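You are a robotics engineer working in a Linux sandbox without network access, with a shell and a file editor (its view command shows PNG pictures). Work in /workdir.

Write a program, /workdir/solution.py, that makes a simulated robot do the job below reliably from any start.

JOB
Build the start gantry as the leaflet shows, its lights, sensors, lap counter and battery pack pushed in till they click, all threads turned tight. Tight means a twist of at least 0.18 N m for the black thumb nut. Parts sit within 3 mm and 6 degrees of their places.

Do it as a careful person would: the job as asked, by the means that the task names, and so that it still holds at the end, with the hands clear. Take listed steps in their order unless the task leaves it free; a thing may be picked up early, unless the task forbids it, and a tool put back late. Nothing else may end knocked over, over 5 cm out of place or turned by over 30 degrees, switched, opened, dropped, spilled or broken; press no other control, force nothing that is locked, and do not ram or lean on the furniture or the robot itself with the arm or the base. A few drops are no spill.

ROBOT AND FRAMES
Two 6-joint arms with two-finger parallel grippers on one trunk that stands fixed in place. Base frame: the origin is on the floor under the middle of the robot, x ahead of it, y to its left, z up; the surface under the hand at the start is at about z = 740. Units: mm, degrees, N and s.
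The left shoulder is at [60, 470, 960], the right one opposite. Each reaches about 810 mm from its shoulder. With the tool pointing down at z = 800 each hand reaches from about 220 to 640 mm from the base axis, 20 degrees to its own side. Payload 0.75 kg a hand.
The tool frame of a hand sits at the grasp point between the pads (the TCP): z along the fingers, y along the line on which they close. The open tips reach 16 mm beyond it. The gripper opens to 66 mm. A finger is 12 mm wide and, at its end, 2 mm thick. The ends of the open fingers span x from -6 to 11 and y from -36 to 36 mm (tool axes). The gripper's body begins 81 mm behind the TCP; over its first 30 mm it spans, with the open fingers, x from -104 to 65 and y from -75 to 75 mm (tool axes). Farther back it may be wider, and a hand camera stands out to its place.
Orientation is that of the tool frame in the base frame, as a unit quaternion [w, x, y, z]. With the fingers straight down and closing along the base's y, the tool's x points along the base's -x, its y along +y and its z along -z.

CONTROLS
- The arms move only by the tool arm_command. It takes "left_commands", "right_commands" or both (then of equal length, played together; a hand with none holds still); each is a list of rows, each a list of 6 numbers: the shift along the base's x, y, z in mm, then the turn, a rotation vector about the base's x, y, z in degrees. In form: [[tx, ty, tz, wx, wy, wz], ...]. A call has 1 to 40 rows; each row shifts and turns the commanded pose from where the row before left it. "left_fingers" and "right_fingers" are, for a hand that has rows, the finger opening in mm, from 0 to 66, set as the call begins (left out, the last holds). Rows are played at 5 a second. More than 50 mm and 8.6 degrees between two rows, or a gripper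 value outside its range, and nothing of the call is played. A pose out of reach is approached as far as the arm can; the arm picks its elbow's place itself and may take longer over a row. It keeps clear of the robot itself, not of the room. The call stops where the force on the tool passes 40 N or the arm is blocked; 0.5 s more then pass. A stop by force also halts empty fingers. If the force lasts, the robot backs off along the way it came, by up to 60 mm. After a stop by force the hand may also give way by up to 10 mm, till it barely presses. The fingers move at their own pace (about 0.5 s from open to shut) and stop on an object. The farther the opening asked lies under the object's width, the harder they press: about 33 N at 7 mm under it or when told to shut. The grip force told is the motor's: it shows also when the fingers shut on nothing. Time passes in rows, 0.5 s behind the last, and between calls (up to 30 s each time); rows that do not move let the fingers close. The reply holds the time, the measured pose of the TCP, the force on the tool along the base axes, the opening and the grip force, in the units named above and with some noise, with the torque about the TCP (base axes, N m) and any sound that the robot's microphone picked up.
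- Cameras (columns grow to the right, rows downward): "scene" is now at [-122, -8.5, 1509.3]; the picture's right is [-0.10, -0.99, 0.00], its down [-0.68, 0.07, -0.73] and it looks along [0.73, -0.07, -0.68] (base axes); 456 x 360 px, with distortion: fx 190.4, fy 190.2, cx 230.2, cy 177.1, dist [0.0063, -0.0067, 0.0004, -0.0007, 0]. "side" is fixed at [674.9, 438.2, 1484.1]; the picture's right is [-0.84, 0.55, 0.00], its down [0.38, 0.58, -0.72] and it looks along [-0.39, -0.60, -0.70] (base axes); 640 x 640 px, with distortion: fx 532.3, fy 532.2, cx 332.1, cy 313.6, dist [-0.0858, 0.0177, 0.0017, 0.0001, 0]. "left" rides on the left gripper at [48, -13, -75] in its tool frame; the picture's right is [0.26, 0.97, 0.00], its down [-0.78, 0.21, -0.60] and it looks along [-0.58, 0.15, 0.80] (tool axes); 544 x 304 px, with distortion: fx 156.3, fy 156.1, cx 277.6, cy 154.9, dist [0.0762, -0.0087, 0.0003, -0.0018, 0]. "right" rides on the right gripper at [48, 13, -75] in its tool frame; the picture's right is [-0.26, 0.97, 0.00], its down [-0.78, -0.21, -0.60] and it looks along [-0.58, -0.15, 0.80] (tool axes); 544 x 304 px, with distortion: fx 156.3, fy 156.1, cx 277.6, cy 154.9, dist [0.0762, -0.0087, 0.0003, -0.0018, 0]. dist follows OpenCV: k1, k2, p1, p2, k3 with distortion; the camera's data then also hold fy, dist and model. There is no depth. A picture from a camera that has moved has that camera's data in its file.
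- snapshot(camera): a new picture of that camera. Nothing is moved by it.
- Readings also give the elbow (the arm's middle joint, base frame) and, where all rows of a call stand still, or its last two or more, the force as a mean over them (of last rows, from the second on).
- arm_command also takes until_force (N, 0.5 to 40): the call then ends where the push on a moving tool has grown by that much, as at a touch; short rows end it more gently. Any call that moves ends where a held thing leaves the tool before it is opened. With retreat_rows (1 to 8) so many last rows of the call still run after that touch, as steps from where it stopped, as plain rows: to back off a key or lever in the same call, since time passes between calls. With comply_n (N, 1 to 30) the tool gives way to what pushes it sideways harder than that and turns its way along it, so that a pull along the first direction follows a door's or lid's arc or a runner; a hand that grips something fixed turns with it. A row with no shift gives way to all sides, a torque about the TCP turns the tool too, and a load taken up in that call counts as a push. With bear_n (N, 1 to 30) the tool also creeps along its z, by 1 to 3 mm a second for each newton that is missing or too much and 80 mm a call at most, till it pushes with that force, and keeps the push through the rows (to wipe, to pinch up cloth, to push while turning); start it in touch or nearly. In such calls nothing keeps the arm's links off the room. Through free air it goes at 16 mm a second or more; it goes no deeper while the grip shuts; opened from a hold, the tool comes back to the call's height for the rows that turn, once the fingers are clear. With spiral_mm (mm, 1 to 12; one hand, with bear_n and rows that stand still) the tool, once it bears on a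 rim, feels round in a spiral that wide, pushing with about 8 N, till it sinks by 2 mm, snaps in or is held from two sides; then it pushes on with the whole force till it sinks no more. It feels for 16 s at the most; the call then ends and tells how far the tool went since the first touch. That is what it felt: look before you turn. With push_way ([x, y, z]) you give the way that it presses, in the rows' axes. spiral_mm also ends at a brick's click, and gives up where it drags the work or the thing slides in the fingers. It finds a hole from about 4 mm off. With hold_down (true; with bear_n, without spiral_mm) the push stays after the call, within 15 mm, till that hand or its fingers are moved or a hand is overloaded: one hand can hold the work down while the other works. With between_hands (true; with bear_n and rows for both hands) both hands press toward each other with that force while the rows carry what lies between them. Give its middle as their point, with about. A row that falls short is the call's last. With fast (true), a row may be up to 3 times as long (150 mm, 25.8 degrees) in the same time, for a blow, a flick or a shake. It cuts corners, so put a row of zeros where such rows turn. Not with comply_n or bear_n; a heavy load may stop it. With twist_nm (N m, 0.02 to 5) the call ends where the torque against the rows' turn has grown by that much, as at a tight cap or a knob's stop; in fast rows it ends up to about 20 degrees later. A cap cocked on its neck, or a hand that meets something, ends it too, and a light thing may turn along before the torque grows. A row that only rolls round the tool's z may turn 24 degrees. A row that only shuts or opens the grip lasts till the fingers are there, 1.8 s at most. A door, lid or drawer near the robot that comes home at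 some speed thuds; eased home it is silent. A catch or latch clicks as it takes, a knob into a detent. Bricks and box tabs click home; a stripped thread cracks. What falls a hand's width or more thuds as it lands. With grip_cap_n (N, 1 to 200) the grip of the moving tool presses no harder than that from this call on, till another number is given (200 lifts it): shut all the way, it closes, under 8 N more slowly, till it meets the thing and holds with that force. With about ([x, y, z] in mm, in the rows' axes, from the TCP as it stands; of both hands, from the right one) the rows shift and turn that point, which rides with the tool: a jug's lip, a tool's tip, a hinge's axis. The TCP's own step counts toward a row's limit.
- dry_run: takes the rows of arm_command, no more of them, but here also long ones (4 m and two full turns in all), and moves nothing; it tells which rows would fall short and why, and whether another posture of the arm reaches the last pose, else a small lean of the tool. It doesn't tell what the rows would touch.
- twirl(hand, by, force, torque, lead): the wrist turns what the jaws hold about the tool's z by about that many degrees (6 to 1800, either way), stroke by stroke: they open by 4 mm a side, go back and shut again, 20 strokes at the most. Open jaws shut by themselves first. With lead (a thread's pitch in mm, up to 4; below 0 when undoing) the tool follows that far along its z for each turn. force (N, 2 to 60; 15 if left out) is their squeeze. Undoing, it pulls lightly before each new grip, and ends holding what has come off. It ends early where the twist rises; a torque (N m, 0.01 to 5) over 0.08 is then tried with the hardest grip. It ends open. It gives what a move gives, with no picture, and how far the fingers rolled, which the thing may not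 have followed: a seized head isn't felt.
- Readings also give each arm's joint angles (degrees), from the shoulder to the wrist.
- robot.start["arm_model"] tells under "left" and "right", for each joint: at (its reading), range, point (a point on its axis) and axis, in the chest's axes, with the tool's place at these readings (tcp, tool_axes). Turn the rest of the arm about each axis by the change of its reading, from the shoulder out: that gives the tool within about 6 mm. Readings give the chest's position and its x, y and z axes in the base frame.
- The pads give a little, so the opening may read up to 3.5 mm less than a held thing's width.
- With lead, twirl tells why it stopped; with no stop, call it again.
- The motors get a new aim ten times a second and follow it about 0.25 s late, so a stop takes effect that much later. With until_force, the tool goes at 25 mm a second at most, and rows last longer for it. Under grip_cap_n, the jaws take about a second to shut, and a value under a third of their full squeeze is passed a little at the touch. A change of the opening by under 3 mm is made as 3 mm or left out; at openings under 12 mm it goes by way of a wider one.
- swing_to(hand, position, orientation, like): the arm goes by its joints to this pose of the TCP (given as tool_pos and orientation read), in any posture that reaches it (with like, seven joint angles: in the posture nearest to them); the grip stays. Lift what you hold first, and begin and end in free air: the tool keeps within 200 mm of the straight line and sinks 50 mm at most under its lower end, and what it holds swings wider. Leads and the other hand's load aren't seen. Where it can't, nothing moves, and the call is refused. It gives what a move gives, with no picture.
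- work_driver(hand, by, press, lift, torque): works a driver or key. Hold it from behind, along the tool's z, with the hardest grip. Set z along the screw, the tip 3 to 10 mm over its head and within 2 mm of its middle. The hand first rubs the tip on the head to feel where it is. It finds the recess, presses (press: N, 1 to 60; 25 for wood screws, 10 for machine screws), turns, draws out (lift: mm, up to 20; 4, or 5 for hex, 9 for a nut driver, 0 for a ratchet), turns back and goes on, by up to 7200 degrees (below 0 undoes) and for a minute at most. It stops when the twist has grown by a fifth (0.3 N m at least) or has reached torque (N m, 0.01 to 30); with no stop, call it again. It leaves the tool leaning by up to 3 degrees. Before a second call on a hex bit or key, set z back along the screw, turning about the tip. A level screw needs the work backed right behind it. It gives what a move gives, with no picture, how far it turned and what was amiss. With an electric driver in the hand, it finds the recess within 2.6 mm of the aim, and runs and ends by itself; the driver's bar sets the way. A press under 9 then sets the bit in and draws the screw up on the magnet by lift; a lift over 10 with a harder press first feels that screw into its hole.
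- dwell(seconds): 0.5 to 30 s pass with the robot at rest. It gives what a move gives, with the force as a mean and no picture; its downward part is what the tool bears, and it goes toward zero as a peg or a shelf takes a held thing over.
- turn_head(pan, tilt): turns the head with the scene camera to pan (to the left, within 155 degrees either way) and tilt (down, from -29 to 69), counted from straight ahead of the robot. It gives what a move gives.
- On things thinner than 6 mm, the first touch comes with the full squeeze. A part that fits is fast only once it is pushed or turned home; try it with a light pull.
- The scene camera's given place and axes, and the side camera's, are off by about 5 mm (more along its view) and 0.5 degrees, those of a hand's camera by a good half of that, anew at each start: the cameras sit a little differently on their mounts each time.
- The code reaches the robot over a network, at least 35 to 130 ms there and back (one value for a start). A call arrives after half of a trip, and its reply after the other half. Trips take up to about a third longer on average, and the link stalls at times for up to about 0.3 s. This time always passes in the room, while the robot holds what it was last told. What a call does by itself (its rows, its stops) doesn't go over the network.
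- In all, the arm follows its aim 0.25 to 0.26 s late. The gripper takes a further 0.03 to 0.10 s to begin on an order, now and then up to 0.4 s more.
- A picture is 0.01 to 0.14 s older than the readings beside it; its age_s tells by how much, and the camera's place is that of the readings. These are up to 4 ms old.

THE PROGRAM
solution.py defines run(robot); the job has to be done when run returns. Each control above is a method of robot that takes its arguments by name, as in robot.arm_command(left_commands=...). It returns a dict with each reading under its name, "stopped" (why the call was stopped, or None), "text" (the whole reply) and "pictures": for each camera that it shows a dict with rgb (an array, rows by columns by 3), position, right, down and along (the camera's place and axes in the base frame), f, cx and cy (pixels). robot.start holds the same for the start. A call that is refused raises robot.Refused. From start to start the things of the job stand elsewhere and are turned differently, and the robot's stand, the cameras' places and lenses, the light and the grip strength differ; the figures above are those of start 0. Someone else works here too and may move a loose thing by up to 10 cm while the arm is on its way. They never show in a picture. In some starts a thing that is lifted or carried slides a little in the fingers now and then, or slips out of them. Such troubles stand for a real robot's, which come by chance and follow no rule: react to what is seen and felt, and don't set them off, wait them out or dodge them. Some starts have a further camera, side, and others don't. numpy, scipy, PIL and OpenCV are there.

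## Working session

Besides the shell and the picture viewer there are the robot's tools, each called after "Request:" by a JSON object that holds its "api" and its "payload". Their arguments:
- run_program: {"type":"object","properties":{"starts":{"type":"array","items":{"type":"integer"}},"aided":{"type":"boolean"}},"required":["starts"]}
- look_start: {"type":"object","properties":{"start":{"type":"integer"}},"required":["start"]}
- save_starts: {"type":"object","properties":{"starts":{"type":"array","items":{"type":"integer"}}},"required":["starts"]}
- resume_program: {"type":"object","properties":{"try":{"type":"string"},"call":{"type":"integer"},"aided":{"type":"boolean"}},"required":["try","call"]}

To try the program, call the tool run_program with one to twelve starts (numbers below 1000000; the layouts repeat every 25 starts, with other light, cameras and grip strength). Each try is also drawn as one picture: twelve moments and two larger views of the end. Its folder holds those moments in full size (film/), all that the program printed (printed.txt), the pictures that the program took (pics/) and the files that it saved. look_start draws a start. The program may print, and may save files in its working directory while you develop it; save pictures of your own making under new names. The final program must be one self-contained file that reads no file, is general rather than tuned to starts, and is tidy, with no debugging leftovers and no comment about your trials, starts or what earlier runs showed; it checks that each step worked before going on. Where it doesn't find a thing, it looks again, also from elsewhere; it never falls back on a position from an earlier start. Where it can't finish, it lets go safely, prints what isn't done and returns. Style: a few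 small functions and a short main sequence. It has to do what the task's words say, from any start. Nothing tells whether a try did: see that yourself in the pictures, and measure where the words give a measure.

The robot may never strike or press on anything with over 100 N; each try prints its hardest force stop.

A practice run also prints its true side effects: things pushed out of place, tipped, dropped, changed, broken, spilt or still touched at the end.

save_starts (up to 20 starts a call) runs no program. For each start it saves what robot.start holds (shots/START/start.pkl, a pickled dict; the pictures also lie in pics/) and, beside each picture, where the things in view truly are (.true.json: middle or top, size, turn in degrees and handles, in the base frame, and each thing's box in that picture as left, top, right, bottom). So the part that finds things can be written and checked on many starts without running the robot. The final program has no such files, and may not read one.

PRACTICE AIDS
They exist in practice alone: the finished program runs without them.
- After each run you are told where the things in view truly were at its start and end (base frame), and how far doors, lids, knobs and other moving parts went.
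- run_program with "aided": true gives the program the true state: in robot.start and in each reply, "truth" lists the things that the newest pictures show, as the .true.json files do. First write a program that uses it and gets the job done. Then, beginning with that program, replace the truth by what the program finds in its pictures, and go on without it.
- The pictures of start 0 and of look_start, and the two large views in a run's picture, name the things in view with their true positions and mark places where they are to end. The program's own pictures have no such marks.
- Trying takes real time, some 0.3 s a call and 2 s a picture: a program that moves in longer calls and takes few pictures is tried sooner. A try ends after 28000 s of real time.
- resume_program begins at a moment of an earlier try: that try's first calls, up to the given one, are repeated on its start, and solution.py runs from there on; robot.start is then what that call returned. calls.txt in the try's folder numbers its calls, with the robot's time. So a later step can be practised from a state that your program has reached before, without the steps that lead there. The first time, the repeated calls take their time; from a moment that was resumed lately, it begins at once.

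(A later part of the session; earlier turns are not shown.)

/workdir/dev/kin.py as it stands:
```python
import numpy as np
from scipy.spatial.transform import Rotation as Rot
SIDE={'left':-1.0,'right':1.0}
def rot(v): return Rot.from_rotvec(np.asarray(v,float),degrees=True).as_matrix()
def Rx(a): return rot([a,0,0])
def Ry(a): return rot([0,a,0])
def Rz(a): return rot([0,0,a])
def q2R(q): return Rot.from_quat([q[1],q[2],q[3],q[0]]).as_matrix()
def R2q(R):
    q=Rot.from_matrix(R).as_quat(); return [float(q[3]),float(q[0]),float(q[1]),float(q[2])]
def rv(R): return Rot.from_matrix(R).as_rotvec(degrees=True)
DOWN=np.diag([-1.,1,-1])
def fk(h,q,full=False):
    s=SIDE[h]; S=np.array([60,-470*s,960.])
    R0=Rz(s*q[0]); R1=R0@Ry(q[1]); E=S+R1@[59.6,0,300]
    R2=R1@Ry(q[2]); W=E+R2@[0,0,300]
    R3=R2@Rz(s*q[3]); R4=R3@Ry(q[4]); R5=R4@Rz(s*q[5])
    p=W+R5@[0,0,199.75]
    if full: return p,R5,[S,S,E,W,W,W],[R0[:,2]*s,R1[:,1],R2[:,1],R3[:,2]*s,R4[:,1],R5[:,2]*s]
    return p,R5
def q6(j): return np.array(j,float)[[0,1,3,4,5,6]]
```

```bash
cd /workdir/dev; cat src/h_find.py src/i_plan.py
```

```text
# ---------------------------------------------------------------- finding the parts

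SURE = 0.8  # the quality from which a pose is trusted


def fit(world, things, views, frame, spread, reaches=(4, 3, 2), others=()):
    """The motion that lays the things' edges on the pictures' (spread about the frame), and how well they agree."""
    others = world.things(*things) + list(others)
    backdrops = [seen_by(view, others) + view.fingers for view in views]

    def motion(x):
        return frame @ pose(x[:3], rot(x[3:])) @ inv(frame)

    def arrange(x):
        moved = [(thing.shape, motion(x) @ thing.T) for thing in things]
        return [seen_by(view, moved) + backdrop for view, backdrop in zip(views, backdrops)]

    x, _, counts = fit_edges(views, arrange, range(len(things)), spread, reaches, 2.0)
    return motion(x), counts.prod(1).sum() / (counts[:, 0].sum() + 8)


def resting(shape, turns, places):
    """Poses with these turns and their origins over these places, let down on the table."""
    lowest = (shape.points @ turns.swapaxes(-1, -2))[..., 2].min(-1)
    return pose(places * [1, 1, 0] + np.multiply.outer(TABLE - lowest, Z), turns)


def guesses(sort, place, aloft, count=2500):
    """Random poses in which a part lies or stands with a spot of its colour over the place, or at it if aloft."""
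    rng, own = np.random.default_rng(0), np.flatnonzero(sort.shape.colours == sort.colour)
    turns = np.array([align(up, Z) for up, _ in sort.rests])[rng.integers(len(sort.rests), size=count)]
    turns, dots = rot(np.outer(rng.uniform(0, 360, count), Z)) @ turns, rng.choice(own, count)
    shown = (turns[:, 2] * sort.shape.normals[dots]).sum(1) > 0.3
    turns, places = turns[shown], (place - (turns @ sort.shape.dots[dots, :, None])[..., 0])[shown]
    return pose(places, turns) if aloft else resting(sort.shape, turns, places)


def gatherings(world, sort, views, places, pixels):
    """Those of a grid of places where the pictures agree on a small patch of the sort's colour, the best first."""
    votes = np.array([cv2.remap(view.evidence[sort.colour], at, None, cv2.INTER_NEAREST) for view, at in zip(views, pixels)])
    ayes, noes = (np.maximum(s * votes, 0).sum(0, np.float32).reshape(places.shape[:3]) for s in (1, -1))
    votes = 100 * (ayes - 0.3 * noes) / (ayes + noes + 100)
    votes = cv2.GaussianBlur(votes, (0, 0), 1) - 1.7 * cv2.GaussianBlur(np.maximum(votes, 0), (0, 0), 6)
    behind, aside, _ = np.moveaxis(apply(inv(world.leaflet.T), places), -1, 0)
    votes[((behind > -5) & (np.abs(aside) < 220)) | ((places[..., 2] > TABLE + 60) & (sort is not POSTS))] = 0
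    votes[((places < world.bounds[0] + [-45, 25, 0]) | (places > world.bounds[1] - 25))[..., :2].any(-1)] = 0
    found = []
    while len(found) < 4 * sort.count and votes.max() > 3:
        found.append(places.reshape(-1, 3)[votes.argmax()])
        votes[np.linalg.norm((places[:, :, 0] - found[-1])[..., :2], axis=-1) < 22] = 0
    return found


def clearest(views, place, count):
    """The views that show a place from nearest."""
    views = [view for view in views if view.inside(view.project(place), 8)
             and np.isinf(cast(view.fingers, unit(apply(inv(view.camera), [place])))[0][0])]
    return sorted(views, key=lambda view: np.linalg.norm(view.camera[:3, 3] - place))[:count]


def propped(world, part, T):
    """Whether a part at this pose may rest on something other than the table."""
    props = [(thing.shape, thing.T) for thing in (world.holder, world.base)]
    props += [(other.shape, other.T) for other in world.parts if other.sort is BEAMS and other is not part and other.T is not None]
    feet = apply(T, part.shape.dots[::8]) * [1, 1, 0] + (TABLE + 2) * Z
    return crowding(feet[None], np.zeros(len(feet)), props, 2.0)[0] > 0


def polish(world, part, T, views):
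    """A pose near T that fits the pictures' edges, and how well it does."""
    sort, free, middle = part.sort, propped(world, part, T), apply(T, part.shape.middle)
    if len(sort.spins) > 4 and angle(T[:3, 2], Z) % 170 > 10:
        T = T @ sort.spins[(T @ sort.spins)[:, 2, 0].argmax()]
    if not free:
        up = max((up for up, _ in sort.rests), key=lambda up: T[2, :3] @ up)
        turn = align(T[:3, :3] @ up, Z) @ T[:3, :3]
        T = resting(part.shape, turn, middle - turn @ part.shape.middle)
    known, part.T = part.T, T
    motion, agreement = fit(world, [part], views, pose(middle), [3, 3, 3, 6, 6, 6] if free else [3, 3, 1, 0.6, 0.6, 6])
    part.T = known
    return motion @ T, agreement


def locate(world, part, place, views):
    """The pose that best explains the pictures with the part's colour at about this place, and its quality."""
    sort, views = part.sort, clearest(views, place, 4)
    if not views:
        return 0, None
    poses, spread = guesses(sort, place, False), [4, 4, 0, 0, 0, 8]
    if propped(world, part, poses[0]) and sort not in (BEAMS, POSTS):
        poses, spread = np.vstack([poses, guesses(sort, place, True)]), [4, 4, 4, 10, 10, 10]
    scores, starts = match(part.shape, poses, views, 3)[0], []
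    while len(starts) < 5 and np.isfinite(scores.max()):
        starts.append(poses[scores.argmax()])
        alike = (poses[:, :3, 2] @ starts[-1][:3, 2] > 0.8) & ((poses[:, :3, 0] @ starts[-1][:3, 0] > 0.9) | (len(sort.spins) > 4))
        scores[alike] = -np.inf
    results = [polish(world, part, T, views) for T in climb(part.shape, np.array(starts), views, spread, 8, 16)[:3]]
    scores, seen = match(part.shape, np.array([T for T, _ in results]), views)
    qualities = [agreement + 0.5 * score / (seen.max() + 20) for (_, agreement), score in zip(results, scores)]
    return max(qualities), results[int(np.argmax(qualities))][0]


def search(world, parts, views, low, high):
    """Give the parts the poses that the pictures show between two corners. Returns the places that are in doubt."""
    for part in parts:
        part.T = None
    places = grid(np.arange(low[0], high[0], 4), np.arange(low[1], high[1], 4), TABLE + np.array([12, 19, 29, 41, 82]))
    pixels, doubts = [np.float32(view.project(places)).reshape(len(places), -1, 2) for view in views], []
    for sort in [sort for sort in SORTS if any(part.sort is sort for part in parts)]:
        sought, found = [part for part in parts if part.sort is sort], []
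        for view in views:
            view.explain(seen_by(view, world.things()) + view.fingers)
        for place in gatherings(world, sort, views, places, pixels):
            if sum(quality > SURE for quality, _ in found) < len(sought):
                found.append(locate(world, sought[0], place, views))
        DEBUG.append((sort.name, [(round(float(q), 2), T) for q, T in found]))
        for quality, T in sorted(found, key=lambda entry: -entry[0]):
            if sought and quality > 0.35:
                middle = apply(T, sort.shape.middle)
                if all(np.linalg.norm(apply(p.T, p.shape.middle) - middle) > 16 for p in world.parts if p.T is not None):
                    sought.pop().T = T
                    doubts += [middle] * int(quality < SURE)
    return doubts


def find(world, parts, near=None):
    """Find the parts: round the place `near` first, then all over the table, with closer looks where there is doubt."""
    views = []
    for turn in range(near is None, 4):
        if turn:
            views += survey(world, views)
            if turn == 1 and near is None:
                place_fixtures(world, views)
            low, high = world.bounds - [[45], [0]]
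        else:
            for offset in [0, 70 * Y, -70 * Y]:
                views += filter(None, [look_at(world, near * [1, 1, 0] + TABLE * Z + offset, 210, 65, views)])
            low, high = near - 150, near + 150
        doubts = search(world, parts, views, low, high)
        for _ in range(2):
            closer = [view for place in doubts for view in [look_at(world, place, 150, 55, clearest(views, place, 2))] if view]
            if closer:
                views += closer
                doubts = search(world, parts, views, low, high)
        if all(part.T is not None for part in parts) and (turn > 1 or not doubts):
            return
    raise Trouble('not found: ' + ', '.join(part.sort.name for part in parts if part.T is None))


def place_fixtures(world, views):
    """Fit the holder and the leaflet to the hands' pictures."""
    for thing in (world.holder, world.leaflet):
        near = clearest(views, thing.T[:3, 3] + 20 * Z, 5)
        motion, agreement = fit(world, [thing], near, pose(thing.T[:3, 3]), [10, 15, 0.3, 0.1, 0.1, 3], (12, 6, 3))
        DEBUG.append(('fixture', agreement, difference(motion @ thing.T, thing.T)))
        if agreement > 0.35:
            thing.T = motion @ thing.T
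DEBUG = []


# ---------------------------------------------------------------- planning the grasps

SLACK = 9.0    # how much wider than a part the fingers open
REGRASP = 3.0  # the cost of setting a part down and taking it anew
DEPOTS = [(300, 0), (390, 0), (300, 110), (300, -110), (330, 240), (450, 260), (300, -230), (330, -500), (500, -300)]


def grasps(sort):
    """The ways to hold a part: its poses in the tool's frame, the widths held, and their costs."""
    options = []
    for point, axis, width in sort.holds:
        for sign, swing, depth in grid([1, -1], np.arange(0, 360, 15), [3, 7, 13]).reshape(-1, 3):
            y, z = sign * axis, rot(swing * axis) @ np.roll(axis, 1)
            tool = pose(point, np.column_stack([np.cross(y, z), y, z])) @ pose([-4.5, 0, depth - 16])
            options.append((inv(tool), width, 0.012 * (13 - depth) ** 2 + 0.5 * axis[2]))
    grips, widths, costs = map(np.array, zip(*options))
    free = crowding(hand_at(inv(grips), widths + SLACK), HAND[:, 3], [(sort.shape, pose())], 1) < 1
    return grips[free], widths[free], costs[free]


def raised(tools, height):
    """The tools moved up as steeply as fingers on both sides of a part allow."""
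    return shifted(tools, height * unit(Z - tools[..., :3, 1] * tools[..., 2:3, 1]))


def effort(arm, tools, openings, things=None):
    """The cost of bringing the tool down to each pose. Without the things it is a quick estimate."""
    costs, shape = np.full(tools.shape[:-2], np.inf), tools.shape[:-2]
    fair = (tools[..., 2, 2] < -0.15) & (np.abs(tools[..., 2, 1]) < (0.65 if things else 0.05))
    tools, openings = tools[fair], np.broadcast_to(openings, shape)[fair]
    if not len(tools):
        return costs
    q, sights = arm.flaws.joints(tools), unit(tools[:, :3, :3] @ arm.flaws.mount[:3, 3])
    cost = strain(q) + 2 * (1 + tools[:, 2, 2]) + 1.5 * (1 - sights[:, 2]) + 10 * tools[:, 2, 1] ** 2
    floor = pinch((tools[:, 2, :3] @ HAND[:, :3].T + tools[:, 2, 3:] - HAND[:, 3]).min(1) - TABLE, 5)
    if things:
        cost[floor > BLOCKED] = np.inf
        for height in (0, 12, 26, 45):
            left = np.flatnonzero(cost < 3 * BLOCKED)
            if len(left):
                q = arm.flaws.joints(raised(tools[left], height))
                cost[left] += strain(q) / 4 + risk(arm, np.nan_to_num(q), openings[left], things, 5) * (0.4 if height else 1)
        for failure in arm.world.failures:
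            cost += 3 * np.exp(-((difference(tools, failure) / 25) ** 2).sum(1))
    costs[fair] = cost if things else cost + floor + 0.7
    return costs


def placements(world, part):
    """Poses in which the part may be set down on free bits of the table, and their costs."""
    sort, things = part.sort, world.things(part) + world.room[:-1] + [(TRUNK, pose())]
    low, high = world.bounds
    spots = grid(np.arange(low[0] + 40, high[0] - 60, 12), np.arange(low[1] + 60, high[1] - 60, 12), TABLE + 5).reshape(-1, 3)
    behind, aside, _ = apply(inv(world.leaflet.T), spots).T
    spots = spots[(behind < 0) | (np.abs(aside) > 230)]
    narrow = crowding(spots[:, None], np.full(1, 18.0), things, 70)
    spots = [spots[np.argmin(narrow + (np.linalg.norm(spots[:, :2] - depot, axis=1) / 110) ** 2)] for depot in DEPOTS]
    poses, costs = [], []
    for up, cost in sort.rests:
        for k, spot in enumerate(spots * int(cost < NEVER)):
            turns = rot(np.outer(np.arange(0, 360 / len(sort.spins) if abs(up[2]) == 1 else 360, 45) + 15 * (k % 3), Z)) @ align(up, Z)
            poses += list(resting(part.shape, turns, spot - turns @ part.shape.middle))
            costs += [cost] * len(turns)
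    dots = apply(np.array(poses), part.shape.dots[::6])
    return np.array(poses), REGRASP + np.array(costs) + 4 * crowding(dots, np.zeros(dots.shape[1]), things, 18)


def plan(world, part, goal):
    """The first move on the cheapest way that brings the part to the goal, directly or by way of the table.

    Returns the whole cost, the arm, the grip, the width held, and where to set the part down (None for the goal).
    """
    sort, things = part.sort, world.obstacles(part)
    grips, widths, wear = grasps(sort)
    carrier = [arm for arm in world.arms if arm.held]
    for arm in carrier:
        grips, widths, wear = np.vstack([grips, arm.grip[None]]), np.r_[widths, arm.width + 1], np.r_[wear, 0]

    def rate(T, things=None):
        tools = (T @ sort.spins)[:, None] @ inv(grips)
        return np.concatenate([effort(arm, tools, widths + SLACK, things).min(0) + wear / 2 for arm in world.arms])

    last = rate(goal, things)
    if carrier:
        first = np.full(len(last), np.inf)
        first[(world.arms.index(carrier[0]) + 1) * len(grips) - 1] = 0
    else:
        first = rate(part.T, things)
    cost, grasp, target = (first + last).min(), (first + last).argmin(), None
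    if cost > first.min() + last.min() + REGRASP + 2 or min(first[grasp], last[grasp]) < last[grasp] > BLOCKED:
        poses, fees = placements(world, part)
        stops, exact = np.array([rate(T) for T in poses]), set()
        while True:
            route, cost = cheapest(first, stops, fees, last)
            unsure = {stop for _, stop in route[:-1]} - exact
            if not unsure or np.isinf(cost):
                break
            for stop in unsure:
                stops[stop] = rate(poses[stop], things)
            exact |= unsure
        grasp, target = route[0][0], poses[route[0][1]] if route[1:] else None
    return cost, world.arms[grasp // len(grips)], grips[grasp % len(grips)], widths[grasp % len(grips)], target


def cheapest(first, stops, fees, last):
    """The cheapest chain of (grasp, stop) pairs, given each grasp's cost at the start, at each stop and at the goal."""
    rests = [last]
    for _ in range(3):
        values = fees + (stops + rests[-1]).min(1)
        rests.append((stops + values[:, None]).min(0))
    count = int(np.argmin([(first + rest).min() for rest in rests]))
    route, grasp = [], (first + rests[count]).argmin()
    cost = (first + rests[count])[grasp]
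    for rest in rests[:count][::-1]:
        stop = (stops[:, grasp] + fees + (stops + rest).min(1)).argmin()
        route.append((grasp, stop))
        grasp = (stops[stop] + rest).argmin()
    return route + [(grasp, None)], cost
```

```bash
cd /workdir/dev; cat src/j_skills.py z0.py z2.py; cat fake.py; cat ov.py
```

```text
# ---------------------------------------------------------------- fine moves

def settle(arm, tool, tries=3, run_up=9):
    """Bring the tool to a pose from above, so that each joint's friction is known, and trim off what it misses by."""
    path = arm.flaws.joints(raised(tool, np.outer([1.3, 1, 0.7, 0.4, 0.2, 0, 0], [run_up])))
    if not np.isfinite(path).all():
        raise Trouble('a place is out of reach')
    arm.way = np.sign(path[-1] - path[0]) * (np.abs(path[-1] - path[0]) > 0.05)
    for attempt in range(tries):
        arm.play(np.vstack([arm.eased(path[:1].repeat(2, 0), -arm.way), arm.eased(path, arm.way)]) + arm.trim)
        miss = difference(tool, arm.tool)
        if attempt == tries - 1 or (np.abs(miss) < [0.4, 0.4, 1, 0.5, 0.5, 0.4]).all():
            break
        arm.trim = np.clip(arm.trim + (0.7 if attempt else 1) * (path[-1] - arm.q), -1.5, 1.5)


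def sink(arm, start, end, force=0.0, point=None):
    """Go on from a settled pose to a lower one, pushing down at the point with a force that rises to that many N."""
    step = difference(end, start)
    count = int(max(np.linalg.norm(step[:3]) / 2.5, force / 6)) + 1
    shares = np.r_[np.arange(1, count + 1) / count, 1]
    path = arm.flaws.joints(nudged(start, np.outer(shares, step)))
    if not np.isfinite(path).all():
        raise Trouble('a place is out of reach')
    moments = -force * np.degrees(jacobian(arm.side, path[-1], end[:3, 3] if point is None else point)[2]) / 1000
    arm.play(arm.eased(path, arm.way) + arm.trim + np.outer(shares, GIVE * moments))


def approach(arm, tool, height):
    take_turn(arm)
    arm.trim = 0
    travel(arm, raised(tool, height))


def best_spin(arm, sort, T, grip, width):
    """Of the poses that look like T, the one in which the part is best reached with this grip, and the cost."""
    costs = effort(arm, T @ sort.spins @ inv(grip), width + SLACK, arm.world.obstacles(*[p for p in arm.world.parts if p.T is T]))
    return T @ sort.spins[costs.argmin()], costs.min()


# ---------------------------------------------------------------- taking and setting down

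def pick(arm, part, grip, width):
    """Take the part with that grip, after a last look at it."""
    world, sort = arm.world, part.sort
    part.T = best_spin(arm, sort, part.T, grip, width)[0]
    take_turn(arm)
    arm.fingers(min(width + 24, 66), 1)
    approach(arm, part.T @ inv(grip), 45)
    view = look(arm)
    view.explain(seen_by(view, world.things(part)) + view.fingers)
    T, agreement = polish(world, part, part.T, [view])
    score, seen = match(part.shape, T[None], [view])
    NOTE('pick', sort.name, arm.name, agreement, score[0] / (seen[0] + 1), difference(T @ pose(part.shape.middle), part.T @ pose(part.shape.middle)))
    if agreement < 0.3 or score[0] < 0:
        raise Lost(part)
    part.T = min(T @ sort.spins, key=lambda spun: np.abs(spun - part.T).sum())
    tool = part.T @ inv(grip)
    arm.fingers(width + SLACK, 1)
    glide(arm, raised(tool, 36))
    settle(arm, raised(tool, 24), 2)
    sink(arm, raised(tool, 24), tool)
    miss = difference(tool, arm.tool)
    NOTE('  miss', miss)
    if np.linalg.norm(miss[:3]) > 5:
        raise Trouble(f'the fingers did not get down round the {sort.name}', tool)
    arm.fingers(0, 5)
    NOTE('  width', arm.width, width)
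    if abs(arm.width + 1 - width) > 3.5:
        arm.fingers(width + SLACK)
        raise Lost(part, tool)
    arm.held, arm.grip = part, inv(arm.tool) @ part.T
    closing = arm.grip[:3, np.abs(arm.grip[1, :3]).argmax()] if len(sort.spins) <= 4 else Y
    arm.grip = pose(R=align(closing * np.sign(closing[1]), Y)) @ arm.grip
    arm.grip[1, 3] += grip[1, 3] - arm.grip[1, 3]
    glide(arm, shifted(arm.tool, 45 * Z), 8)


def check_grip(arm, view, spread):
    """Fit the held part's pose in the hand to the picture."""
    part = arm.held
    part.T = arm.tool @ arm.grip
    motion, agreement = fit(arm.world, [part], [view], arm.tool @ pose([4.5, 0, 10]), spread, (5, 3, 2))
    NOTE('  grip', agreement, difference(inv(arm.tool) @ motion @ part.T @ inv(arm.grip) @ pose([4.5, 0, 10]), pose([4.5, 0, 10])))
    part.T = motion @ part.T
    arm.grip = inv(arm.tool) @ part.T
    return agreement


def let_go(arm):
    arm.held.T, arm.held = arm.tool @ arm.grip, None
    arm.fingers(arm.width + 1 + SLACK, 4)
    glide(arm, raised(arm.tool, 35), 7)


def set_down(arm, T):
    """Put the held part on the table."""
    part = arm.held
    T = best_spin(arm, part.sort, T, arm.grip, arm.width)[0]
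    approach(arm, T @ inv(arm.grip), 35)
    check_grip(arm, look(arm), [2, 0.4, 2, 1, 4, 1])
    tool = T @ inv(arm.grip)
    glide(arm, raised(tool, 18))
    settle(arm, raised(tool, 7), 2)
    sink(arm, raised(tool, 7), raised(tool, -2.5))
    NOTE('  down', difference(arm.tool, tool))
    let_go(arm)
    part.T = pose([*part.T[:2, 3], T[2, 3]], T[:3, :3])


# ---------------------------------------------------------------- putting in

def sight_gantry(arm, view, place, spread):
    """The base's pose as this picture shows it, traced on what is built at the height of the place."""
    world = arm.world
    built = [part for part in world.parts if part.seat is not None and part.sort in (POSTS, BEAMS)]
    traced = [part for part in built if part.sort is BEAMS] if place[2] > TABLE + 75 else [world.base]
    held = [(arm.held.shape, arm.tool @ arm.grip)] if arm.held else []
    motion, agreement = fit(world, traced or [world.base] + built, [view], pose(place), spread, (6, 4, 2, 2), held)
    NOTE('  gantry', agreement, difference(motion @ pose(place), pose(place)))
    if agreement < 0.4:
        raise Lost(world.base)
    base = motion @ world.base.T
    world.move_base(base)
    return base


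def insert(arm, seat, depth):
    """Put the held part into its seat on the base, which it enters by that depth."""
    world, part = arm.world, arm.held
    seat = inv(world.base.T) @ best_spin(arm, part.sort, shifted(world.base.T @ seat, 2 * Z), arm.grip, arm.width)[0]
    seat, base = shifted(seat, -2 * Z), world.base.T
    approach(arm, base @ seat @ inv(arm.grip), depth + 25)
    for attempt in range(9):
        view = look(arm)
        check_grip(arm, view, [2, 0.4, 2, 1, 4, 1] if attempt < 1 else [0.7, 0.3, 0.7, 0.5, 1.5, 0.5])
        base = sight_gantry(arm, view, (base @ seat)[:3, 3], [4, 4, 2, 0.5, 0.5, 1.5])
        goal = base @ seat
        tool = shifted(goal, (depth + 4) * Z) @ inv(arm.grip)
        miss = apply(part.T, part.shape.points) - apply(tool @ arm.grip, part.shape.points)
        off = np.linalg.norm(miss[part.shape.points[:, 2] < 2, :2], axis=1).max()
        NOTE('  off', attempt, off, difference(part.T, tool @ arm.grip))
        if attempt and off < 0.5 + 0.15 * attempt:
            sink(arm, aim, shifted(aim, -(aim[2, 3] - tool[2, 3] + depth + 6) * Z))
            gap = ((arm.tool @ arm.grip)[2, 3] - goal[2, 3])
            NOTE('  gap', gap, difference(arm.tool @ arm.grip, goal), arm.force)
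            if gap < depth - 4:
                let_go(arm)
                part.seat = seat
                return world.move_base(base)
        aim = tool
        settle(arm, aim)
    raise Trouble(f'the {part.sort.name} does not go in', tool)


def press(world, part):
    """Push the part home with the fingertips till it clicks."""
    top = part.shape.points[:, 2].max() * Z
    turns = aimed(*grid(np.arange(0, 360, 15), [0, 10, 20, 30, 40], [0, 180]).reshape(-1, 3).T)
    tips = pose(-turns @ [5, 0, 16] + turns[:, :, 0] * 4.5 * np.sign(turns[:, 2:, 0].round(2)), turns)
    tools = pose(apply(part.T, top)) @ tips
    costs = [effort(arm, tools, 6, world.obstacles(part)) + 12 * (1 + turns[:, 2, 2]) for arm in world.arms]
    side, best = np.unravel_index(np.argmin(costs), np.shape(costs))
    arm = world.arms[side]
    take_turn(arm)
    arm.fingers(40, 1)
    approach(arm, tools[best], 30)
    view = look(arm)
    base = sight_gantry(arm, view, part.T[:3, 3], [4, 4, 2, 0.5, 0.5, 1.5])
    place = apply(base @ part.seat, top)
    motion, agreement = fit(world, [part], [view], part.T, [0.7, 0.7, 3, 2, 2, 2])
    NOTE('press', part.sort.name, arm.name, angle(-turns[best][:, 2], Z), agreement, difference(motion @ part.T, base @ part.seat))
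    tool = pose(place) @ tips[best]
    arm.fingers(6, 3)
    settle(arm, raised(tool, 9), 2)
    sink(arm, raised(tool, 9), tool)
    NOTE('  touch', difference(arm.tool, tool), arm.force)
    clicks = arm.clicks
    for force in (4, 8, 12, 16, 20, 24, 28, 32):
        arm.play(arm.eased(arm.flaws.joints(tool), arm.way).repeat(3, 0) + arm.trim - GIVE * force * np.degrees(jacobian(arm.side, arm.q, place)[2]) / 1000)
        NOTE('  push', force, difference(arm.tool, tool), arm.force)
        if arm.clicks > clicks:
            break
    glide(arm, raised(tool, 30), 5)
    if arm.clicks == clicks:
        raise Trouble(f'the {part.sort.name} did not click')

import pickle,time,os
np.set_printoptions(precision=2,suppress=True,linewidth=170)
LOG=[]
def save(): pickle.dump(LOG,open('log.pkl','wb'))
def state(w):
    return dict(bounds=w.bounds,room=w.room and [s.points for s,_ in w.room],fixed=[t.T for t in(w.base,w.holder,w.leaflet)],parts=[(p.T,p.seat) for p in w.parts],
      arms=[(a.flaws.values,a.aim,None if a.held is None else w.parts.index(a.held),a.grip,a.q,a.width) for a in w.arms])
def restore(robot,d):
    w=World(robot);w.bounds=d['bounds'];w.room=[(Shape(Solid(p,'white'),dots=20),pose()) for p in d['room']]
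    for t,T in zip((w.base,w.holder,w.leaflet),d['fixed']): t.T=T
    for p,(T,s) in zip(w.parts,d['parts']): p.T,p.seat=T,s
    for a,(v,aim,h,g,q,wd) in zip(w.arms,d['arms']): a.flaws=Flaws(a.name,v);a.aim=aim;a.held=None if h is None else w.parts[h];a.grip=g;a.q=q;a.width=wd
    return w
class Spy:
    def __init__(s,r): s.r,s.start,s.Refused,s.n,s.t=r,r.start,r.Refused,0,0
    def __getattr__(s,k):
        def f(**kw):
            s.n+=1;o=getattr(s.r,k)(**kw);s.t=o.get('t',s.t)
            if k=='snapshot': s.pic=o['pictures'][kw['camera']];kw['camera']=='scene' and LOG.append(dict(kind='scene',pic=s.pic))
            elif k!='dry_run':
                for l in o['text'].split('\n'):
                    if not l.startswith(('left_','right_','t:','chest','head')) and l.strip() and 'joints allow' not in l: print('      ||',l[:160])
            return o
        return f
_look=look
def look(arm):
    v=_look(arm);v.index=sum(e['kind']=='snap' for e in LOG)
    LOG.append(dict(kind='snap',cam=arm.name,tag=__import__('sys')._getframe(1).f_code.co_name,pic=arm.robot.pic,q=arm.q,width=arm.width,state=state(arm.world),t=arm.robot.t));return v
_cmd=Arm.command
def _logged(a,rows,**k):
    q0,aim=a.q,a.aim
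    try: return _cmd(a,rows,**k)
    finally:
        if aim is not None:
            for row in np.asarray(rows,float): aim=nudged(aim,row)
        LOG.append(dict(kind='cmd',arm=a.name,q0=q0,q=a.q,aim=aim,n=len(rows),F=a.force,M=a.moment,stop=a.aim is None,k=k,t=a.robot.t,w=a.width,call=a.robot.n))
        if aim is not None:
            d=difference(chain(a.side,a.eased(a.q))[0][0],aim)
            if np.linalg.norm(d[:3])>20 and not k and not getattr(a,'pushing',0): print('      ** lag',a.name,d.round(1),a.q.round(),'t',a.robot.t)
Arm.command=_logged
def checkpoint(w,name):
    pickle.dump(state(w),open(f'state_{name}.pkl','wb'));print('CHECKPOINT',name,'call',w.robot.n,'t',w.robot.t,'cpu %.0f'%time.process_time())
def run(robot):
    try: main(Spy(robot))
    finally: save()
def NOTE(*a):
    print(*[('%.2f'%x if isinstance(x,(float,np.floating)) else np.round(x,1).tolist() if isinstance(x,np.ndarray) else x) for x in a])
def bring(w,sort,seat,depth):
    seat=pose(seat);loose=[p for p in w.parts if p.sort is sort and p.seat is None];held=[a.held for a in w.arms if a.held]
    for k in range(8):
        held=[a.held for a in w.arms if a.held]
        (c,a,g,wd,tg),p=min([(plan(w,p,shifted(w.base.T@seat,2*Z)),p) for p in held or loose],key=lambda r:r[0][0]);NOTE('plan',sort.name,c,a.name,wd,None if tg is None else tg[:3,3])
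        if not a.held: pick(a,p,g,wd)
        elif tg is not None: set_down(a,tg)
        else: insert(a,seat,depth);return p
def main(robot):
    w=World(robot)
    for a in w.arms: park(a)
    overview(w)
    for a in w.arms: calibrate(a)
    find(w,w.parts);checkpoint(w,'found')
    for y in(150,-150): bring(w,POSTS,(25,y,6),19.6)
    bring(w,BEAMS,(25,0,86),26);checkpoint(w,'beam')
    for y in(-85,85): press(w,bring(w,SENSORS,(25,y,80),22))
    checkpoint(w,'sensors')
    for s,y in zip(LAMPS,(40,0,-40)): press(w,bring(w,s,(25,y,89),13))
    checkpoint(w,'lamps')
    press(w,bring(w,COUNTERS,(-33,137,6),10.5));press(w,bring(w,BATTERIES,(-33,-148,6),15.8))
    for a in w.arms: park(a)
exec(open("lib.py").read())
exec(open('z0.py').read())
class Fake:
    class Refused(Exception): pass
    def __init__(s,n=1): s.start=pickle.load(open(f'/workdir/shots/{n}/start.pkl','rb'));s.n=s.t=0
    def turn_head(s,**k): pass
    def snapshot(s,camera): s.pic=s.start['pictures'][camera];return s.start
import util
def reload_view(w,e):
    for a,s in zip(w.arms,e['state']['arms']): a.q=s[4]
    a=w.arms[e['cam']=='right'];a.q=e['q'];a.width=e['width']
    class R:
        def dwell(s,**k): pass
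        def snapshot(s,camera): return dict(pictures={camera:e['pic']})
    r,rd=a.robot,a.read;a.robot=R();a.read=lambda x:0;v=_look(a);a.robot=r;del a.read;return v
def surveyed(run):
    L=load(run);n=int(run.split('start')[1]);w=restore(Fake(n%25),pickle.load(open(f'/workdir/runs/{run}/state_survey.pkl','rb')));w.room=w.room[:3]
    S=snaps(L);k=[e['tag'] for e in S].index('look_at');return w,[reload_view(w,e) for e in S[k:]],n
def truths(run):
    import re
    txt=open(f'/workdir/runs/{run}/printed.txt').read()
    return util.truth(int(run.split('start')[1]))
"""ov.py RUN k idx... : overlays of the state AFTER the fit of each snap (state of the next snap is used for the grip)"""
exec(open("fake.py").read())
import sys
run=sys.argv[1];k=float(sys.argv[2]);L=load(run);S=snaps(L);n=int(run.split('start')[1])
if len(sys.argv)<4: print([(i,e['tag'],e['cam'][0]) for i,e in enumerate(S)]);sys.exit()
def NOTE(*a): pass
ims=[]
for i in map(int,sys.argv[3:]):
    e=S[i];w=restore(Fake(n%25),e['state']);v=reload_view(w,e);a=w.arms[e['cam']=='right'];th=[]
    if a.held: check_grip(a,v,[2,.4,2,1,4,1]);th=[(a.held.shape,a.held.T)]
    if e['tag'] in('insert','press','screw'):
        try: B=sight_gantry(a,v,a.tool[:3,3]-20*Z,[4,4,2,.5,.5,1.5])
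        except Trouble: B=w.base.T
        w.base.T=B
        for p in w.parts:
            if p.seat is not None: p.T=B@p.seat
    sc=seen_by(v,th+w.things())+v.fingers
    ims.append(draw(v,sc,range(len(sc)),k,(90,0,454,304) if k>2 else None,2.5))
mont(ims,2,'../v/a.png',labels=sys.argv[3:])
```

```bash
cd /workdir/dev; cat lib.py util.py | head -120; ls ../runs; cat ../runs/020_start104/printed.txt | head -150
```

```text
import glob as _g
for _f in sorted(_g.glob('/workdir/dev/src/[a-k]_*.py')): exec(compile(open(_f).read(),_f,'exec'))
import pickle
from util import load,snaps,mont,ortho,q6
import kin
np.set_printoptions(precision=2,suppress=True,linewidth=170)
def draw(view,things,fitted,k=3,boxx=None,spacing=1.5):
    im=cv2.resize(np.clip(view.rgb,0,255).astype(np.uint8),None,fx=k,fy=k,interpolation=cv2.INTER_CUBIC)
    for w in fitted:
        _,px,_,_=outline(view,things,w,spacing)
        for u,v in (px+0.5)*k-0.5: cv2.circle(im,(int(round(u*8)),int(round(v*8))),6,(255,0,255),-1,cv2.LINE_AA,3)
    if boxx is not None:
        x0,y0,x1,y1=[int(max(0,b)*k) for b in boxx]; im=im[y0:y1,x0:x1]
    return im
def toolpose(r,h): return pose(r[h+'_tool_pos'],kin.q2R(r[h+'_orientation']))
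import pickle,cv2,numpy as np
def load(run): return pickle.load(open(f'/workdir/runs/{run}/log.pkl','rb'))
def snaps(L,tag=None): return [e for e in L if e['kind']=='snap' and (tag is None or e['tag']==tag)]
def mont(ims,cols,path,k=1,labels=None):
    ims=[cv2.resize(np.ascontiguousarray(i),None,fx=k,fy=k,interpolation=cv2.INTER_CUBIC) for i in ims]
    H=max(i.shape[0] for i in ims);W=max(i.shape[1] for i in ims)
    rows=(len(ims)+cols-1)//cols
    M=np.zeros((rows*H,cols*W,3),np.uint8)
    for n,i in enumerate(ims):
        y,x=n//cols*H,n%cols*W
        M[y:y+i.shape[0],x:x+i.shape[1]]=i
        cv2.putText(M,str(labels[n] if labels else n),(x+3,y+14),0,0.5,(255,0,255),1)
    cv2.imwrite(path,M[:,:,::-1])
from kin import *
np.set_printoptions(precision=2,suppress=True,linewidth=170)
def camRt(p): return np.array([p['right'],p['down'],p['along']]).T, np.array(p['position'])
def K(p): return np.array([[p['f'],0,p['cx']],[0,p.get('fy',p['f']),p['cy']],[0,0,1]])
def proj(p,X,Rt=None):
    R,t=Rt or camRt(p)
    c=(np.asarray(X,float)-t)@R
    x=c[...,0]/c[...,2];y=c[...,1]/c[...,2];r2=x*x+y*y
    k1,k2,p1,p2,k3=p['dist']
    g=1+k1*r2+k2*r2*r2+k3*r2**3
    u=x*g+2*p1*x*y+p2*(r2+2*x*x);v=y*g+p1*(r2+2*y*y)+2*p2*x*y
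    o=np.stack([u*p['f']+p['cx'],v*p.get('fy',p['f'])+p['cy']],-1)
    o[(c[...,2]<=1)|(r2>6)]=-1e4
    return o
def ortho(p,x0,x1,y0,y1,z,res=0.5,Rt=None):
    xs=np.arange(x1,x0,-res);ys=np.arange(y1,y0,-res)
    X=np.stack(list(np.meshgrid(xs,ys,indexing='ij'))+[np.full((len(xs),len(ys)),z)],-1)
    m=proj(p,X,Rt).astype(np.float32)
    return cv2.remap(p['rgb'],m[...,0],m[...,1],cv2.INTER_CUBIC)
def plot(panels,cols,path,W=320,H=260):
    """panels: list of (title,[(x,y,colour,line)])"""
    ims=[]
    for title,series in panels:
        im=np.full((H,W,3),255,np.uint8);xs=np.concatenate([s[0] for s in series]);ys=np.concatenate([s[1] for s in series])
        x0,x1,y0,y1=xs.min(),xs.max()+1e-9,ys.min(),ys.max()+1e-9
        f=lambda x,y:np.c_[30+(np.asarray(x)-x0)/(x1-x0)*(W-40),H-20-(np.asarray(y)-y0)/(y1-y0)*(H-45)].round().astype(np.int32)
        if y0<0<y1: cv2.polylines(im,[f([x0,x1],[0,0])],False,(200,200,200))
        if x0<0<x1: cv2.polylines(im,[f([0,0],[y0,y1])],False,(200,200,200))
        for x,y,c,l in series:
            P=f(x,y)
            if l: cv2.polylines(im,[P],False,c,1,cv2.LINE_AA)
            for p in P: cv2.circle(im,tuple(int(k) for k in p),2,c,-1)
        for t,p in(('%.2f'%y1,(0,32)),('%.2f'%y0,(0,H-22)),('%.2f'%x0,(25,H-4)),('%.2f'%x1,(W-45,H-4)),(title,(70,14))): cv2.putText(im,t,p,0,0.4,(0,0,0),1)
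        ims.append(im)
    mont(ims,cols,path,labels=['']*len(ims))
def truth(s):
    import json,glob
    out=[]
    for f in sorted(glob.glob(f'/workdir/shots/{s%25}/pics/*.true.json')):
        d=json.load(open(f))
        for t in (d if isinstance(d,list) else d['things']):
            if not any(t['name']==o['name'] and t['centre']==o['centre'] for o in out): out.append(t)
    return out
003_start0
004_start3
005_start1
005_start14
005_start2
006_start1
007_start1
007_start3
007_start6
008_start0
008_start18
009_start18
009_start43
010_start18
010_start43
011_start18
011_start43
012_start1
012_start26
013_start1
014_start43
015_start43
016_start43
017_start43
018_start43
019_start100
019_start101
019_start102
019_start103
019_start104
019_start105
019_start107
019_start109
019_start111
019_start112
019_start113
019_start116
020_start104
CHECKPOINT found call 100 t 176.8 cpu 36
plan post 0.31 left 22 None
pick post left 0.87 0.94 [-0.5, 0.5, -1.9, -0.3, 0.3, 0.4]
  miss [0.4, -0.3, -0.9, -0.0, -0.1, -0.1]
  width 21.30 22
plan post 0.16 left 22.30 None
  grip 0.73 [0.0, 0.9, 0.5, 0.4, 0.6, -0.4]
  gantry 0.84 [0.1, 0.1, 0.7, 0.1, -0.1, 0.0]
  off 0 1.87 [-0.7, 1.6, 18.7, 0.7, -0.0, 0.5]
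  grip 0.76 [-0.0, -0.0, 0.1, 0.0, -0.0, -0.0]
  gantry 0.83 [0.1, 0.0, 0.8, 0.1, -0.1, -0.0]
  off 1 1.32 [-0.8, -1.0, 0.5, -0.3, 0.2, 0.0]
  grip 0.78 [-0.0, 0.1, -0.1, -0.3, -0.2, 0.0]
  gantry 0.84 [-0.2, -0.4, 0.7, 0.0, -0.1, 0.0]
  off 2 1.61 [1.5, 0.6, 0.7, -0.1, -0.1, 0.2]
  grip 0.69 [0.1, -0.0, -0.0, -0.1, -0.0, 0.1]
  gantry 0.84 [-0.1, 0.2, 0.5, 0.0, -0.1, 0.0]
  off 3 0.53 [0.2, 0.5, -1.1, 0.0, 0.0, -0.1]
  gap -2.39 [-0.9, -1.0, -2.4, -0.3, 0.0, -0.0] [-1.2, 1.0, 2.0]
plan post 3.62 left 22 [339.0, 35.0, 740.0]
pick post left 0.89 0.95 [-0.5, -0.1, -1.6, 0.5, -0.1, -0.2]
  miss [1.1, -0.5, 0.3, -0.3, -0.4, 0.0]
  width 20.90 22
plan post 3.46 left 21.90 [339.0, 35.0, 740.0]
  grip 0.78 [-0.0, 0.7, -0.2, 0.6, 0.1, 0.4]
  down [0.5, -0.4, -1.8, -0.3, 0.0, 0.2]
plan post 0.30 right 22 None
pick post right 0.76 0.84 [-1.9, 0.6, -1.5, 0.1, -0.3, 0.4]
  miss [-0.7, 0.3, -0.6, 0.1, 0.0, 0.3]
  width 20.90 22
plan post 0.15 right 21.90 None
  grip 0.78 [-0.8, -0.5, 2.5, -0.1, 0.8, 0.1]
  gantry 0.87 [0.7, -0.7, 0.7, -0.3, -0.4, -0.1]
  off 0 1.64 [-1.5, -0.4, 16.5, 0.0, -0.2, -0.1]
  grip 0.73 [0.0, -0.0, 0.1, 0.1, 0.1, 0.1]
  gantry 0.89 [-0.2, 0.1, 0.8, -0.3, -0.4, -0.0]
  off 1 0.29 [0.1, -0.2, -1.4, 0.0, 0.1, 0.3]
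  gap -2.86 [0.0, 0.5, -2.9, 0.0, 0.2, 0.2] [0.3, 1.2, 3.3]
plan beam 1.11 right 32 None
pick beam right 0.83 0.86 [-0.7, -1.4, -2.0, -0.0, 0.4, -0.2]
  miss [-1.0, 1.0, 1.3, -0.0, -0.0, 0.5]
  width 31.50 32
plan beam 0.15 right 32.50 None
  grip 0.77 [-0.5, 0.0, 0.2, 0.4, -0.1, -0.4]
  gantry 0.84 [-0.9, 0.7, 0.7, 0.1, -0.2, 0.1]
  off 0 3.98 [2.6, -2.7, 18.5, -0.0, 0.4, 0.1]
  grip 0.77 [0.0, -0.0, 0.0, 0.1, 0.0, 0.0]
  gantry 0.91 [-0.6, -0.3, 0.5, 0.1, -0.3, -0.0]
  off 1 1.57 [0.4, 0.7, 0.5, -0.0, 0.3, 0.4]
  grip 0.76 [0.0, -0.0, 0.0, 0.1, -0.0, 0.0]
  gantry 0.90 [-0.4, -0.1, 0.5, 0.1, -0.3, 0.0]
  off 2 1.17 [-0.5, -0.3, -0.6, 0.1, 0.0, 0.2]
  grip 0.76 [-0.0, 0.0, -0.0, 0.0, 0.0, 0.0]
  gantry 0.90 [-0.6, -0.3, 0.3, 0.0, -0.3, 0.0]
  off 3 0.82 [-0.3, 0.4, -0.8, -0.0, 0.1, 0.1]
      ** lag right [ 6.7  3.6 26.   1.9 -2.3  0.7] [ 41.  44.  64.  11.  63. 126.] t 445.7
  gap 15.01 [3.3, 5.5, 15.0, 1.3, -1.3, 1.0] [-0.8, -2.3, 17.5]
CHECKPOINT beam call 217 t 449.1 cpu 51
plan lane sensor 3.46 right 20 None
pick lane sensor right 0.84 0.75 [0.0, -1.1, 0.7, 48.6, -173.3, -0.2]
  miss [0.9, 0.7, 0.3, 0.0, -0.3, -0.3]
  width 18.60 20
plan lane sensor 1.30 right 19.60 None
  grip 0.52 [0.2, 0.1, -0.4, 0.1, 0.4, -0.0]
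  gantry 0.84 [-0.2, -1.3, 1.6, 0.4, 1.0, -0.1]
  off 0 2.04 [1.8, -0.8, 19.0, 0.0, -1.2, -0.0]
  grip 0.58 [-0.1, 0.0, -0.1, 0.0, 0.1, 0.1]
  gantry 0.78 [1.5, -0.5, 1.6, 0.3, 0.4, 0.1]
  off 1 1.16 [0.2, -1.1, -0.4, -0.1, 0.9, -0.3]
  grip 0.51 [-0.1, -0.0, -0.0, 0.0, 0.0, 0.1]
  gantry 0.81 [0.4, -0.3, 1.8, 0.4, 0.6, -0.0]
  off 2 0.14 [0.1, -0.0, -0.4, -0.3, -0.1, -0.1]
      ** lag right [ 9.7 -0.  31.5  2.5 -1.2 -1.2] [18. 41. 87. 66. 72. 58.] t 506.7
  gap 22.19 [6.3, 2.4, 22.2, 1.9, -0.3, -1.1] [-9.1, -7.2, 23.6]
  grip 0.63 [0.2, -0.0, -0.0, 0.1, -0.7, 0.2]
  gantry 0.80 [0.7, 0.6, 1.8, 0.2, 0.3, 0.0]
  off 3 2.18 [-0.0, -2.2, -0.8, -0.9, 0.5, 0.0]
  grip 0.63 [0.0, -0.0, -0.1, 0.0, -0.1, 0.1]
  gantry 0.81 [0.6, -0.6, 1.5, 0.4, 0.7, -0.1]
  off 4 0.78 [-0.3, -0.7, -0.6, -0.7, -0.2, -0.1]
      ** lag right [10.7 -1.3 32.   2.6 -1.1 -1.3] [18. 41. 87. 67. 72. 58.] t 527.4
  gap 22.72 [6.3, 1.8, 22.7, 1.9, -0.5, -1.4] [-11.3, -8.6, 24.6]
  grip 0.59 [0.0, -0.1, 0.1, 0.1, 0.3, 0.2]
  gantry 0.83 [1.0, 0.3, 1.9, 0.3, 0.8, 0.0]
  off 5 0.99 [0.1, -1.0, -0.5, 0.0, -0.1, -0.3]
  gap 1.35 [0.7, -1.9, 1.3, 0.4, -0.0, -0.3] [-3.7, -2.6, 7.2]
  gantry 0.73 [1.9, -1.8, -3.7, 0.4, 0.1, 0.2]
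press lane sensor right 0.00 0.59 [-0.1, 0.3, 2.7, 0.6, -0.1, 0.0]
  touch [3.9, -1.3, 6.6, 0.4, -0.7, 0.2] [5.8, 3.1, 13.2]
      || heard: snap
      ** lag right [ 9.5  0.3 21.9  1.6 -2.   0.4] [38. 40. 66. -2. 76.  8.] t 557.2
  push 4 [3.8, -1.6, 5.7, 0.4, -0.7, 0.2] [2.9, 0.6, 17.3]
      ** lag right [11.   1.5 28.2  2.2 -2.7  0.3] [38. 40. 66. -2. 76.  8.] t 558.3
  push 8 [3.8, -1.8, 5.8, 0.5, -0.7, 0.1] [1.8, 2.6, 21.8]
      ** lag right [12.   3.1 34.1  2.5 -3.   0.4] [38. 40. 66. -2. 76.  8.] t 559.5
  push 12 [3.2, -1.7, 5.5, 0.3, -0.5, 0.2] [-7.2, -6.9, 22.0]
      ** lag right [14.1  4.4 40.3  3.  -3.7  0.4] [38. 40. 66. -2. 76.  8.] t 560.6
  push 16 [3.7, -1.8, 5.5, 0.3, -0.6, 0.2] [-1.4, -0.6, 31.2]
      ** lag right [15.7  5.9 46.5  3.5 -4.3  0.4] [38. 40. 66. -3. 76.  8.] t 561.8
  push 20 [3.6, -1.8, 5.5, 0.2, -0.7, 0.1] [-8.2, -5.6, 33.1]
      ** lag right [17.5  7.4 52.6  4.  -4.9  0.4] [38. 40. 66. -3. 76.  8.] t 563.0
  push 24 [3.6, -1.9, 5.5, 0.2, -0.7, 0.1] [-3.4, -2.7, 39.4]
      || stops so far: 1, the hardest at 40 N
      || stopped in row 1 (right hand): the force on the tool passed its limit at 40 N (the readings are from after the stop); the commanded pose is now the measured one
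      ** lag right [19.6  9.7 58.7  4.5 -5.6  0.4] [38. 40. 66. -3. 76.  8.] t 563.7
Traceback (most recent call last):
  File "solution.py", line 1496, in run
    try: main(Spy(robot))
         ~~~~^^^^^^^^^^^^
  File "solution.py", line 1516, in main
    for y in(-85,85): press(w,bring(w,SENSORS,(25,y,80),22))
                      ~~~~~^^^^^^^^^^^^^^^^^^^^^^^^^^^^^^^^^
  File "solution.py", line 1445, in press
    arm.play(arm.eased(arm.flaws.joints(tool), arm.way).repeat(3, 0) + arm.trim - GIVE * force * np.degrees(jacobian(arm.side, arm.q, place)[2]) / 1000)
    ~~~~~~~~^^^^^^^^^^^^^^^^^^^^^^^^^^^^^^^^^^^^^^^^^^^^^^^^^^^^^^^^^^^^^^^^^^^^^^^^^^^^^^^^^^^^^^^^^^^^^^^^^^^^^^^^^^^^^^^^^^^^^^^^^^^^^^^^^^^^^^^^^^^^
  File "solution.py", line 655, in play
    self.command(difference(batch[1:], batch[:-1]), **options)
    ~~~~~~~~~~~~^^^^^^^^^^^^^^^^^^^^^^^^^^^^^^^^^^^^^^^^^^^^^^
  File "solution.py", line 1484, in _logged
    try: return _cmd(a,rows,**k)
                ~~~~^^^^^^^^^^^^
  File "solution.py", line 624, in command
    raise Trouble(reply['stopped'])
<run_path>.Trouble: stopped in row 1 (right hand): the force on the tool passed its limit at 40 N (the readings are from after the stop); the commanded pose is now the measured one
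```

View /workdir/start0/pics/000_side.png

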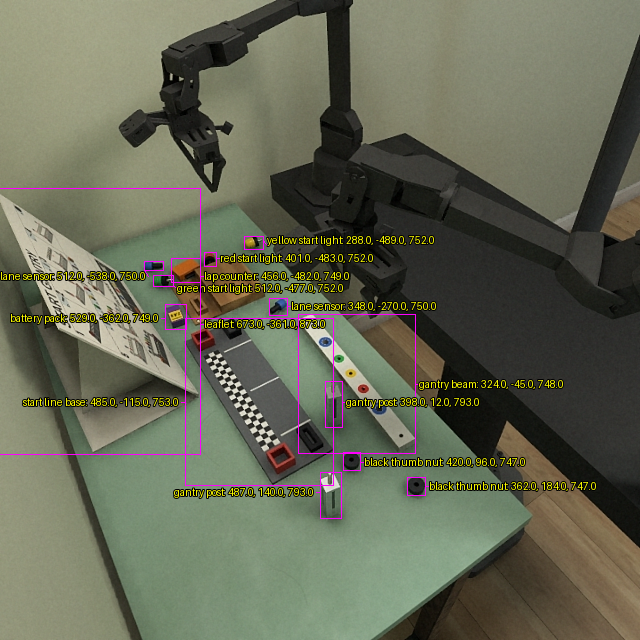

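```bash
cd /workdir/dev; tail -60 y4.py; echo ------; cat ../runs/018_start43/printed.txt | tail -60
```

```text
def main(robot):
    l,r=restore(robot,'/workdir/runs/017_start43/state_seated.pkl');a=l;a.aim=None
    bias=pose([1.2,-0.2,0.5]);c=S.B[:3,3]+[25,150,0];az=heading(c-shoulder(a.side))
    def tool(yaw):
        P=aimed(c+z*Z,az+yaw,0);return inv(bias)@shifted(P,-x*P[:3,0])
    def turn(y0,y1,step=8,**k):
        n=int(abs(y1-y0)/step)+1
        return a.follow(a.flaws.joints(np.array([tool(y) for y in np.linspace(y0,y1,n+1)[1:]])),**k)
    now=lambda:wrap(heading(-a.tool[:3,0])-az)
    for x,z in ((2,122.5),(5,122.5),(5,120),(0,120),(7,120)):
        grip(a,38,2);turn(now(),40)
        rr=grip(a,0,5);yaw=40;out=[]
        for k in range(14):
            turn(yaw,yaw-6,step=2);yaw-=6;e=LOG[-1];out.append((e['M'][2],a.width))
        print(x,z,rr['left_grip_force'],(bias@a.tool)[:3,3]-c,'\n',np.array(out).T)
        if x==2:
            grip(a,50,2);snap(a,S.B,'nut')
    grip(a,40,3);line(a,shifted(a.tool,50*Z))
------
      || stopped in row 5 (left hand): the held thing left the tool; the commanded pose is now the measured one
2 122.5 32.9 [ 12.03  14.09 121.8 ] 
 [[ 0.06  0.27  0.39  0.36  0.2   0.23  0.32  0.13  0.17  0.17  0.25 -0.03  0.06  0.04]
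 [24.4  24.1  24.4  24.4  24.4  24.1  23.8  23.4  22.4  21.8  21.4   0.    0.    0.  ]]
      || stopped in row 1 (left hand): the held thing left the tool; the commanded pose is now the measured one
5 122.5 33.4 [  8.54   9.19 124.69] 
 [[ 0.17 -0.09  0.21 -0.18  0.08 -0.15  0.    0.    0.09  0.09  0.06  0.03  0.09  0.03]
 [21.8  17.2  16.5  12.9  11.2   7.3   4.6   0.    0.    0.    0.    0.    0.    0.  ]]
5 120 25.7 [  1.25  -3.57 120.31] 
 [[ 0.01  0.03  0.   -0.01  0.02  0.03  0.01  0.01  0.01 -0.02  0.04  0.01  0.01  0.01]
 [ 0.    0.    0.    0.    0.    0.    0.    0.    0.    0.    0.    0.    0.    0.  ]]
0 120 25.5 [ -0.14   0.21 120.28] 
 [[0.01 0.03 0.02 0.02 0.04 0.04 0.04 0.02 0.03 0.02 0.04 0.   0.08 0.03]
 [0.   0.   0.   0.   0.   0.   0.   0.   0.   0.   0.   0.   0.   0.  ]]
7 120 25.6 [  1.17  -5.31 119.29] 
 [[ 0.02  0.01 -0.01  0.03  0.01  0.    0.01  0.    0.04  0.04  0.02  0.    0.02  0.03]
 [ 0.    0.    0.    0.    0.    0.    0.    0.    0.    0.    0.    0.    0.    0.  ]]
```

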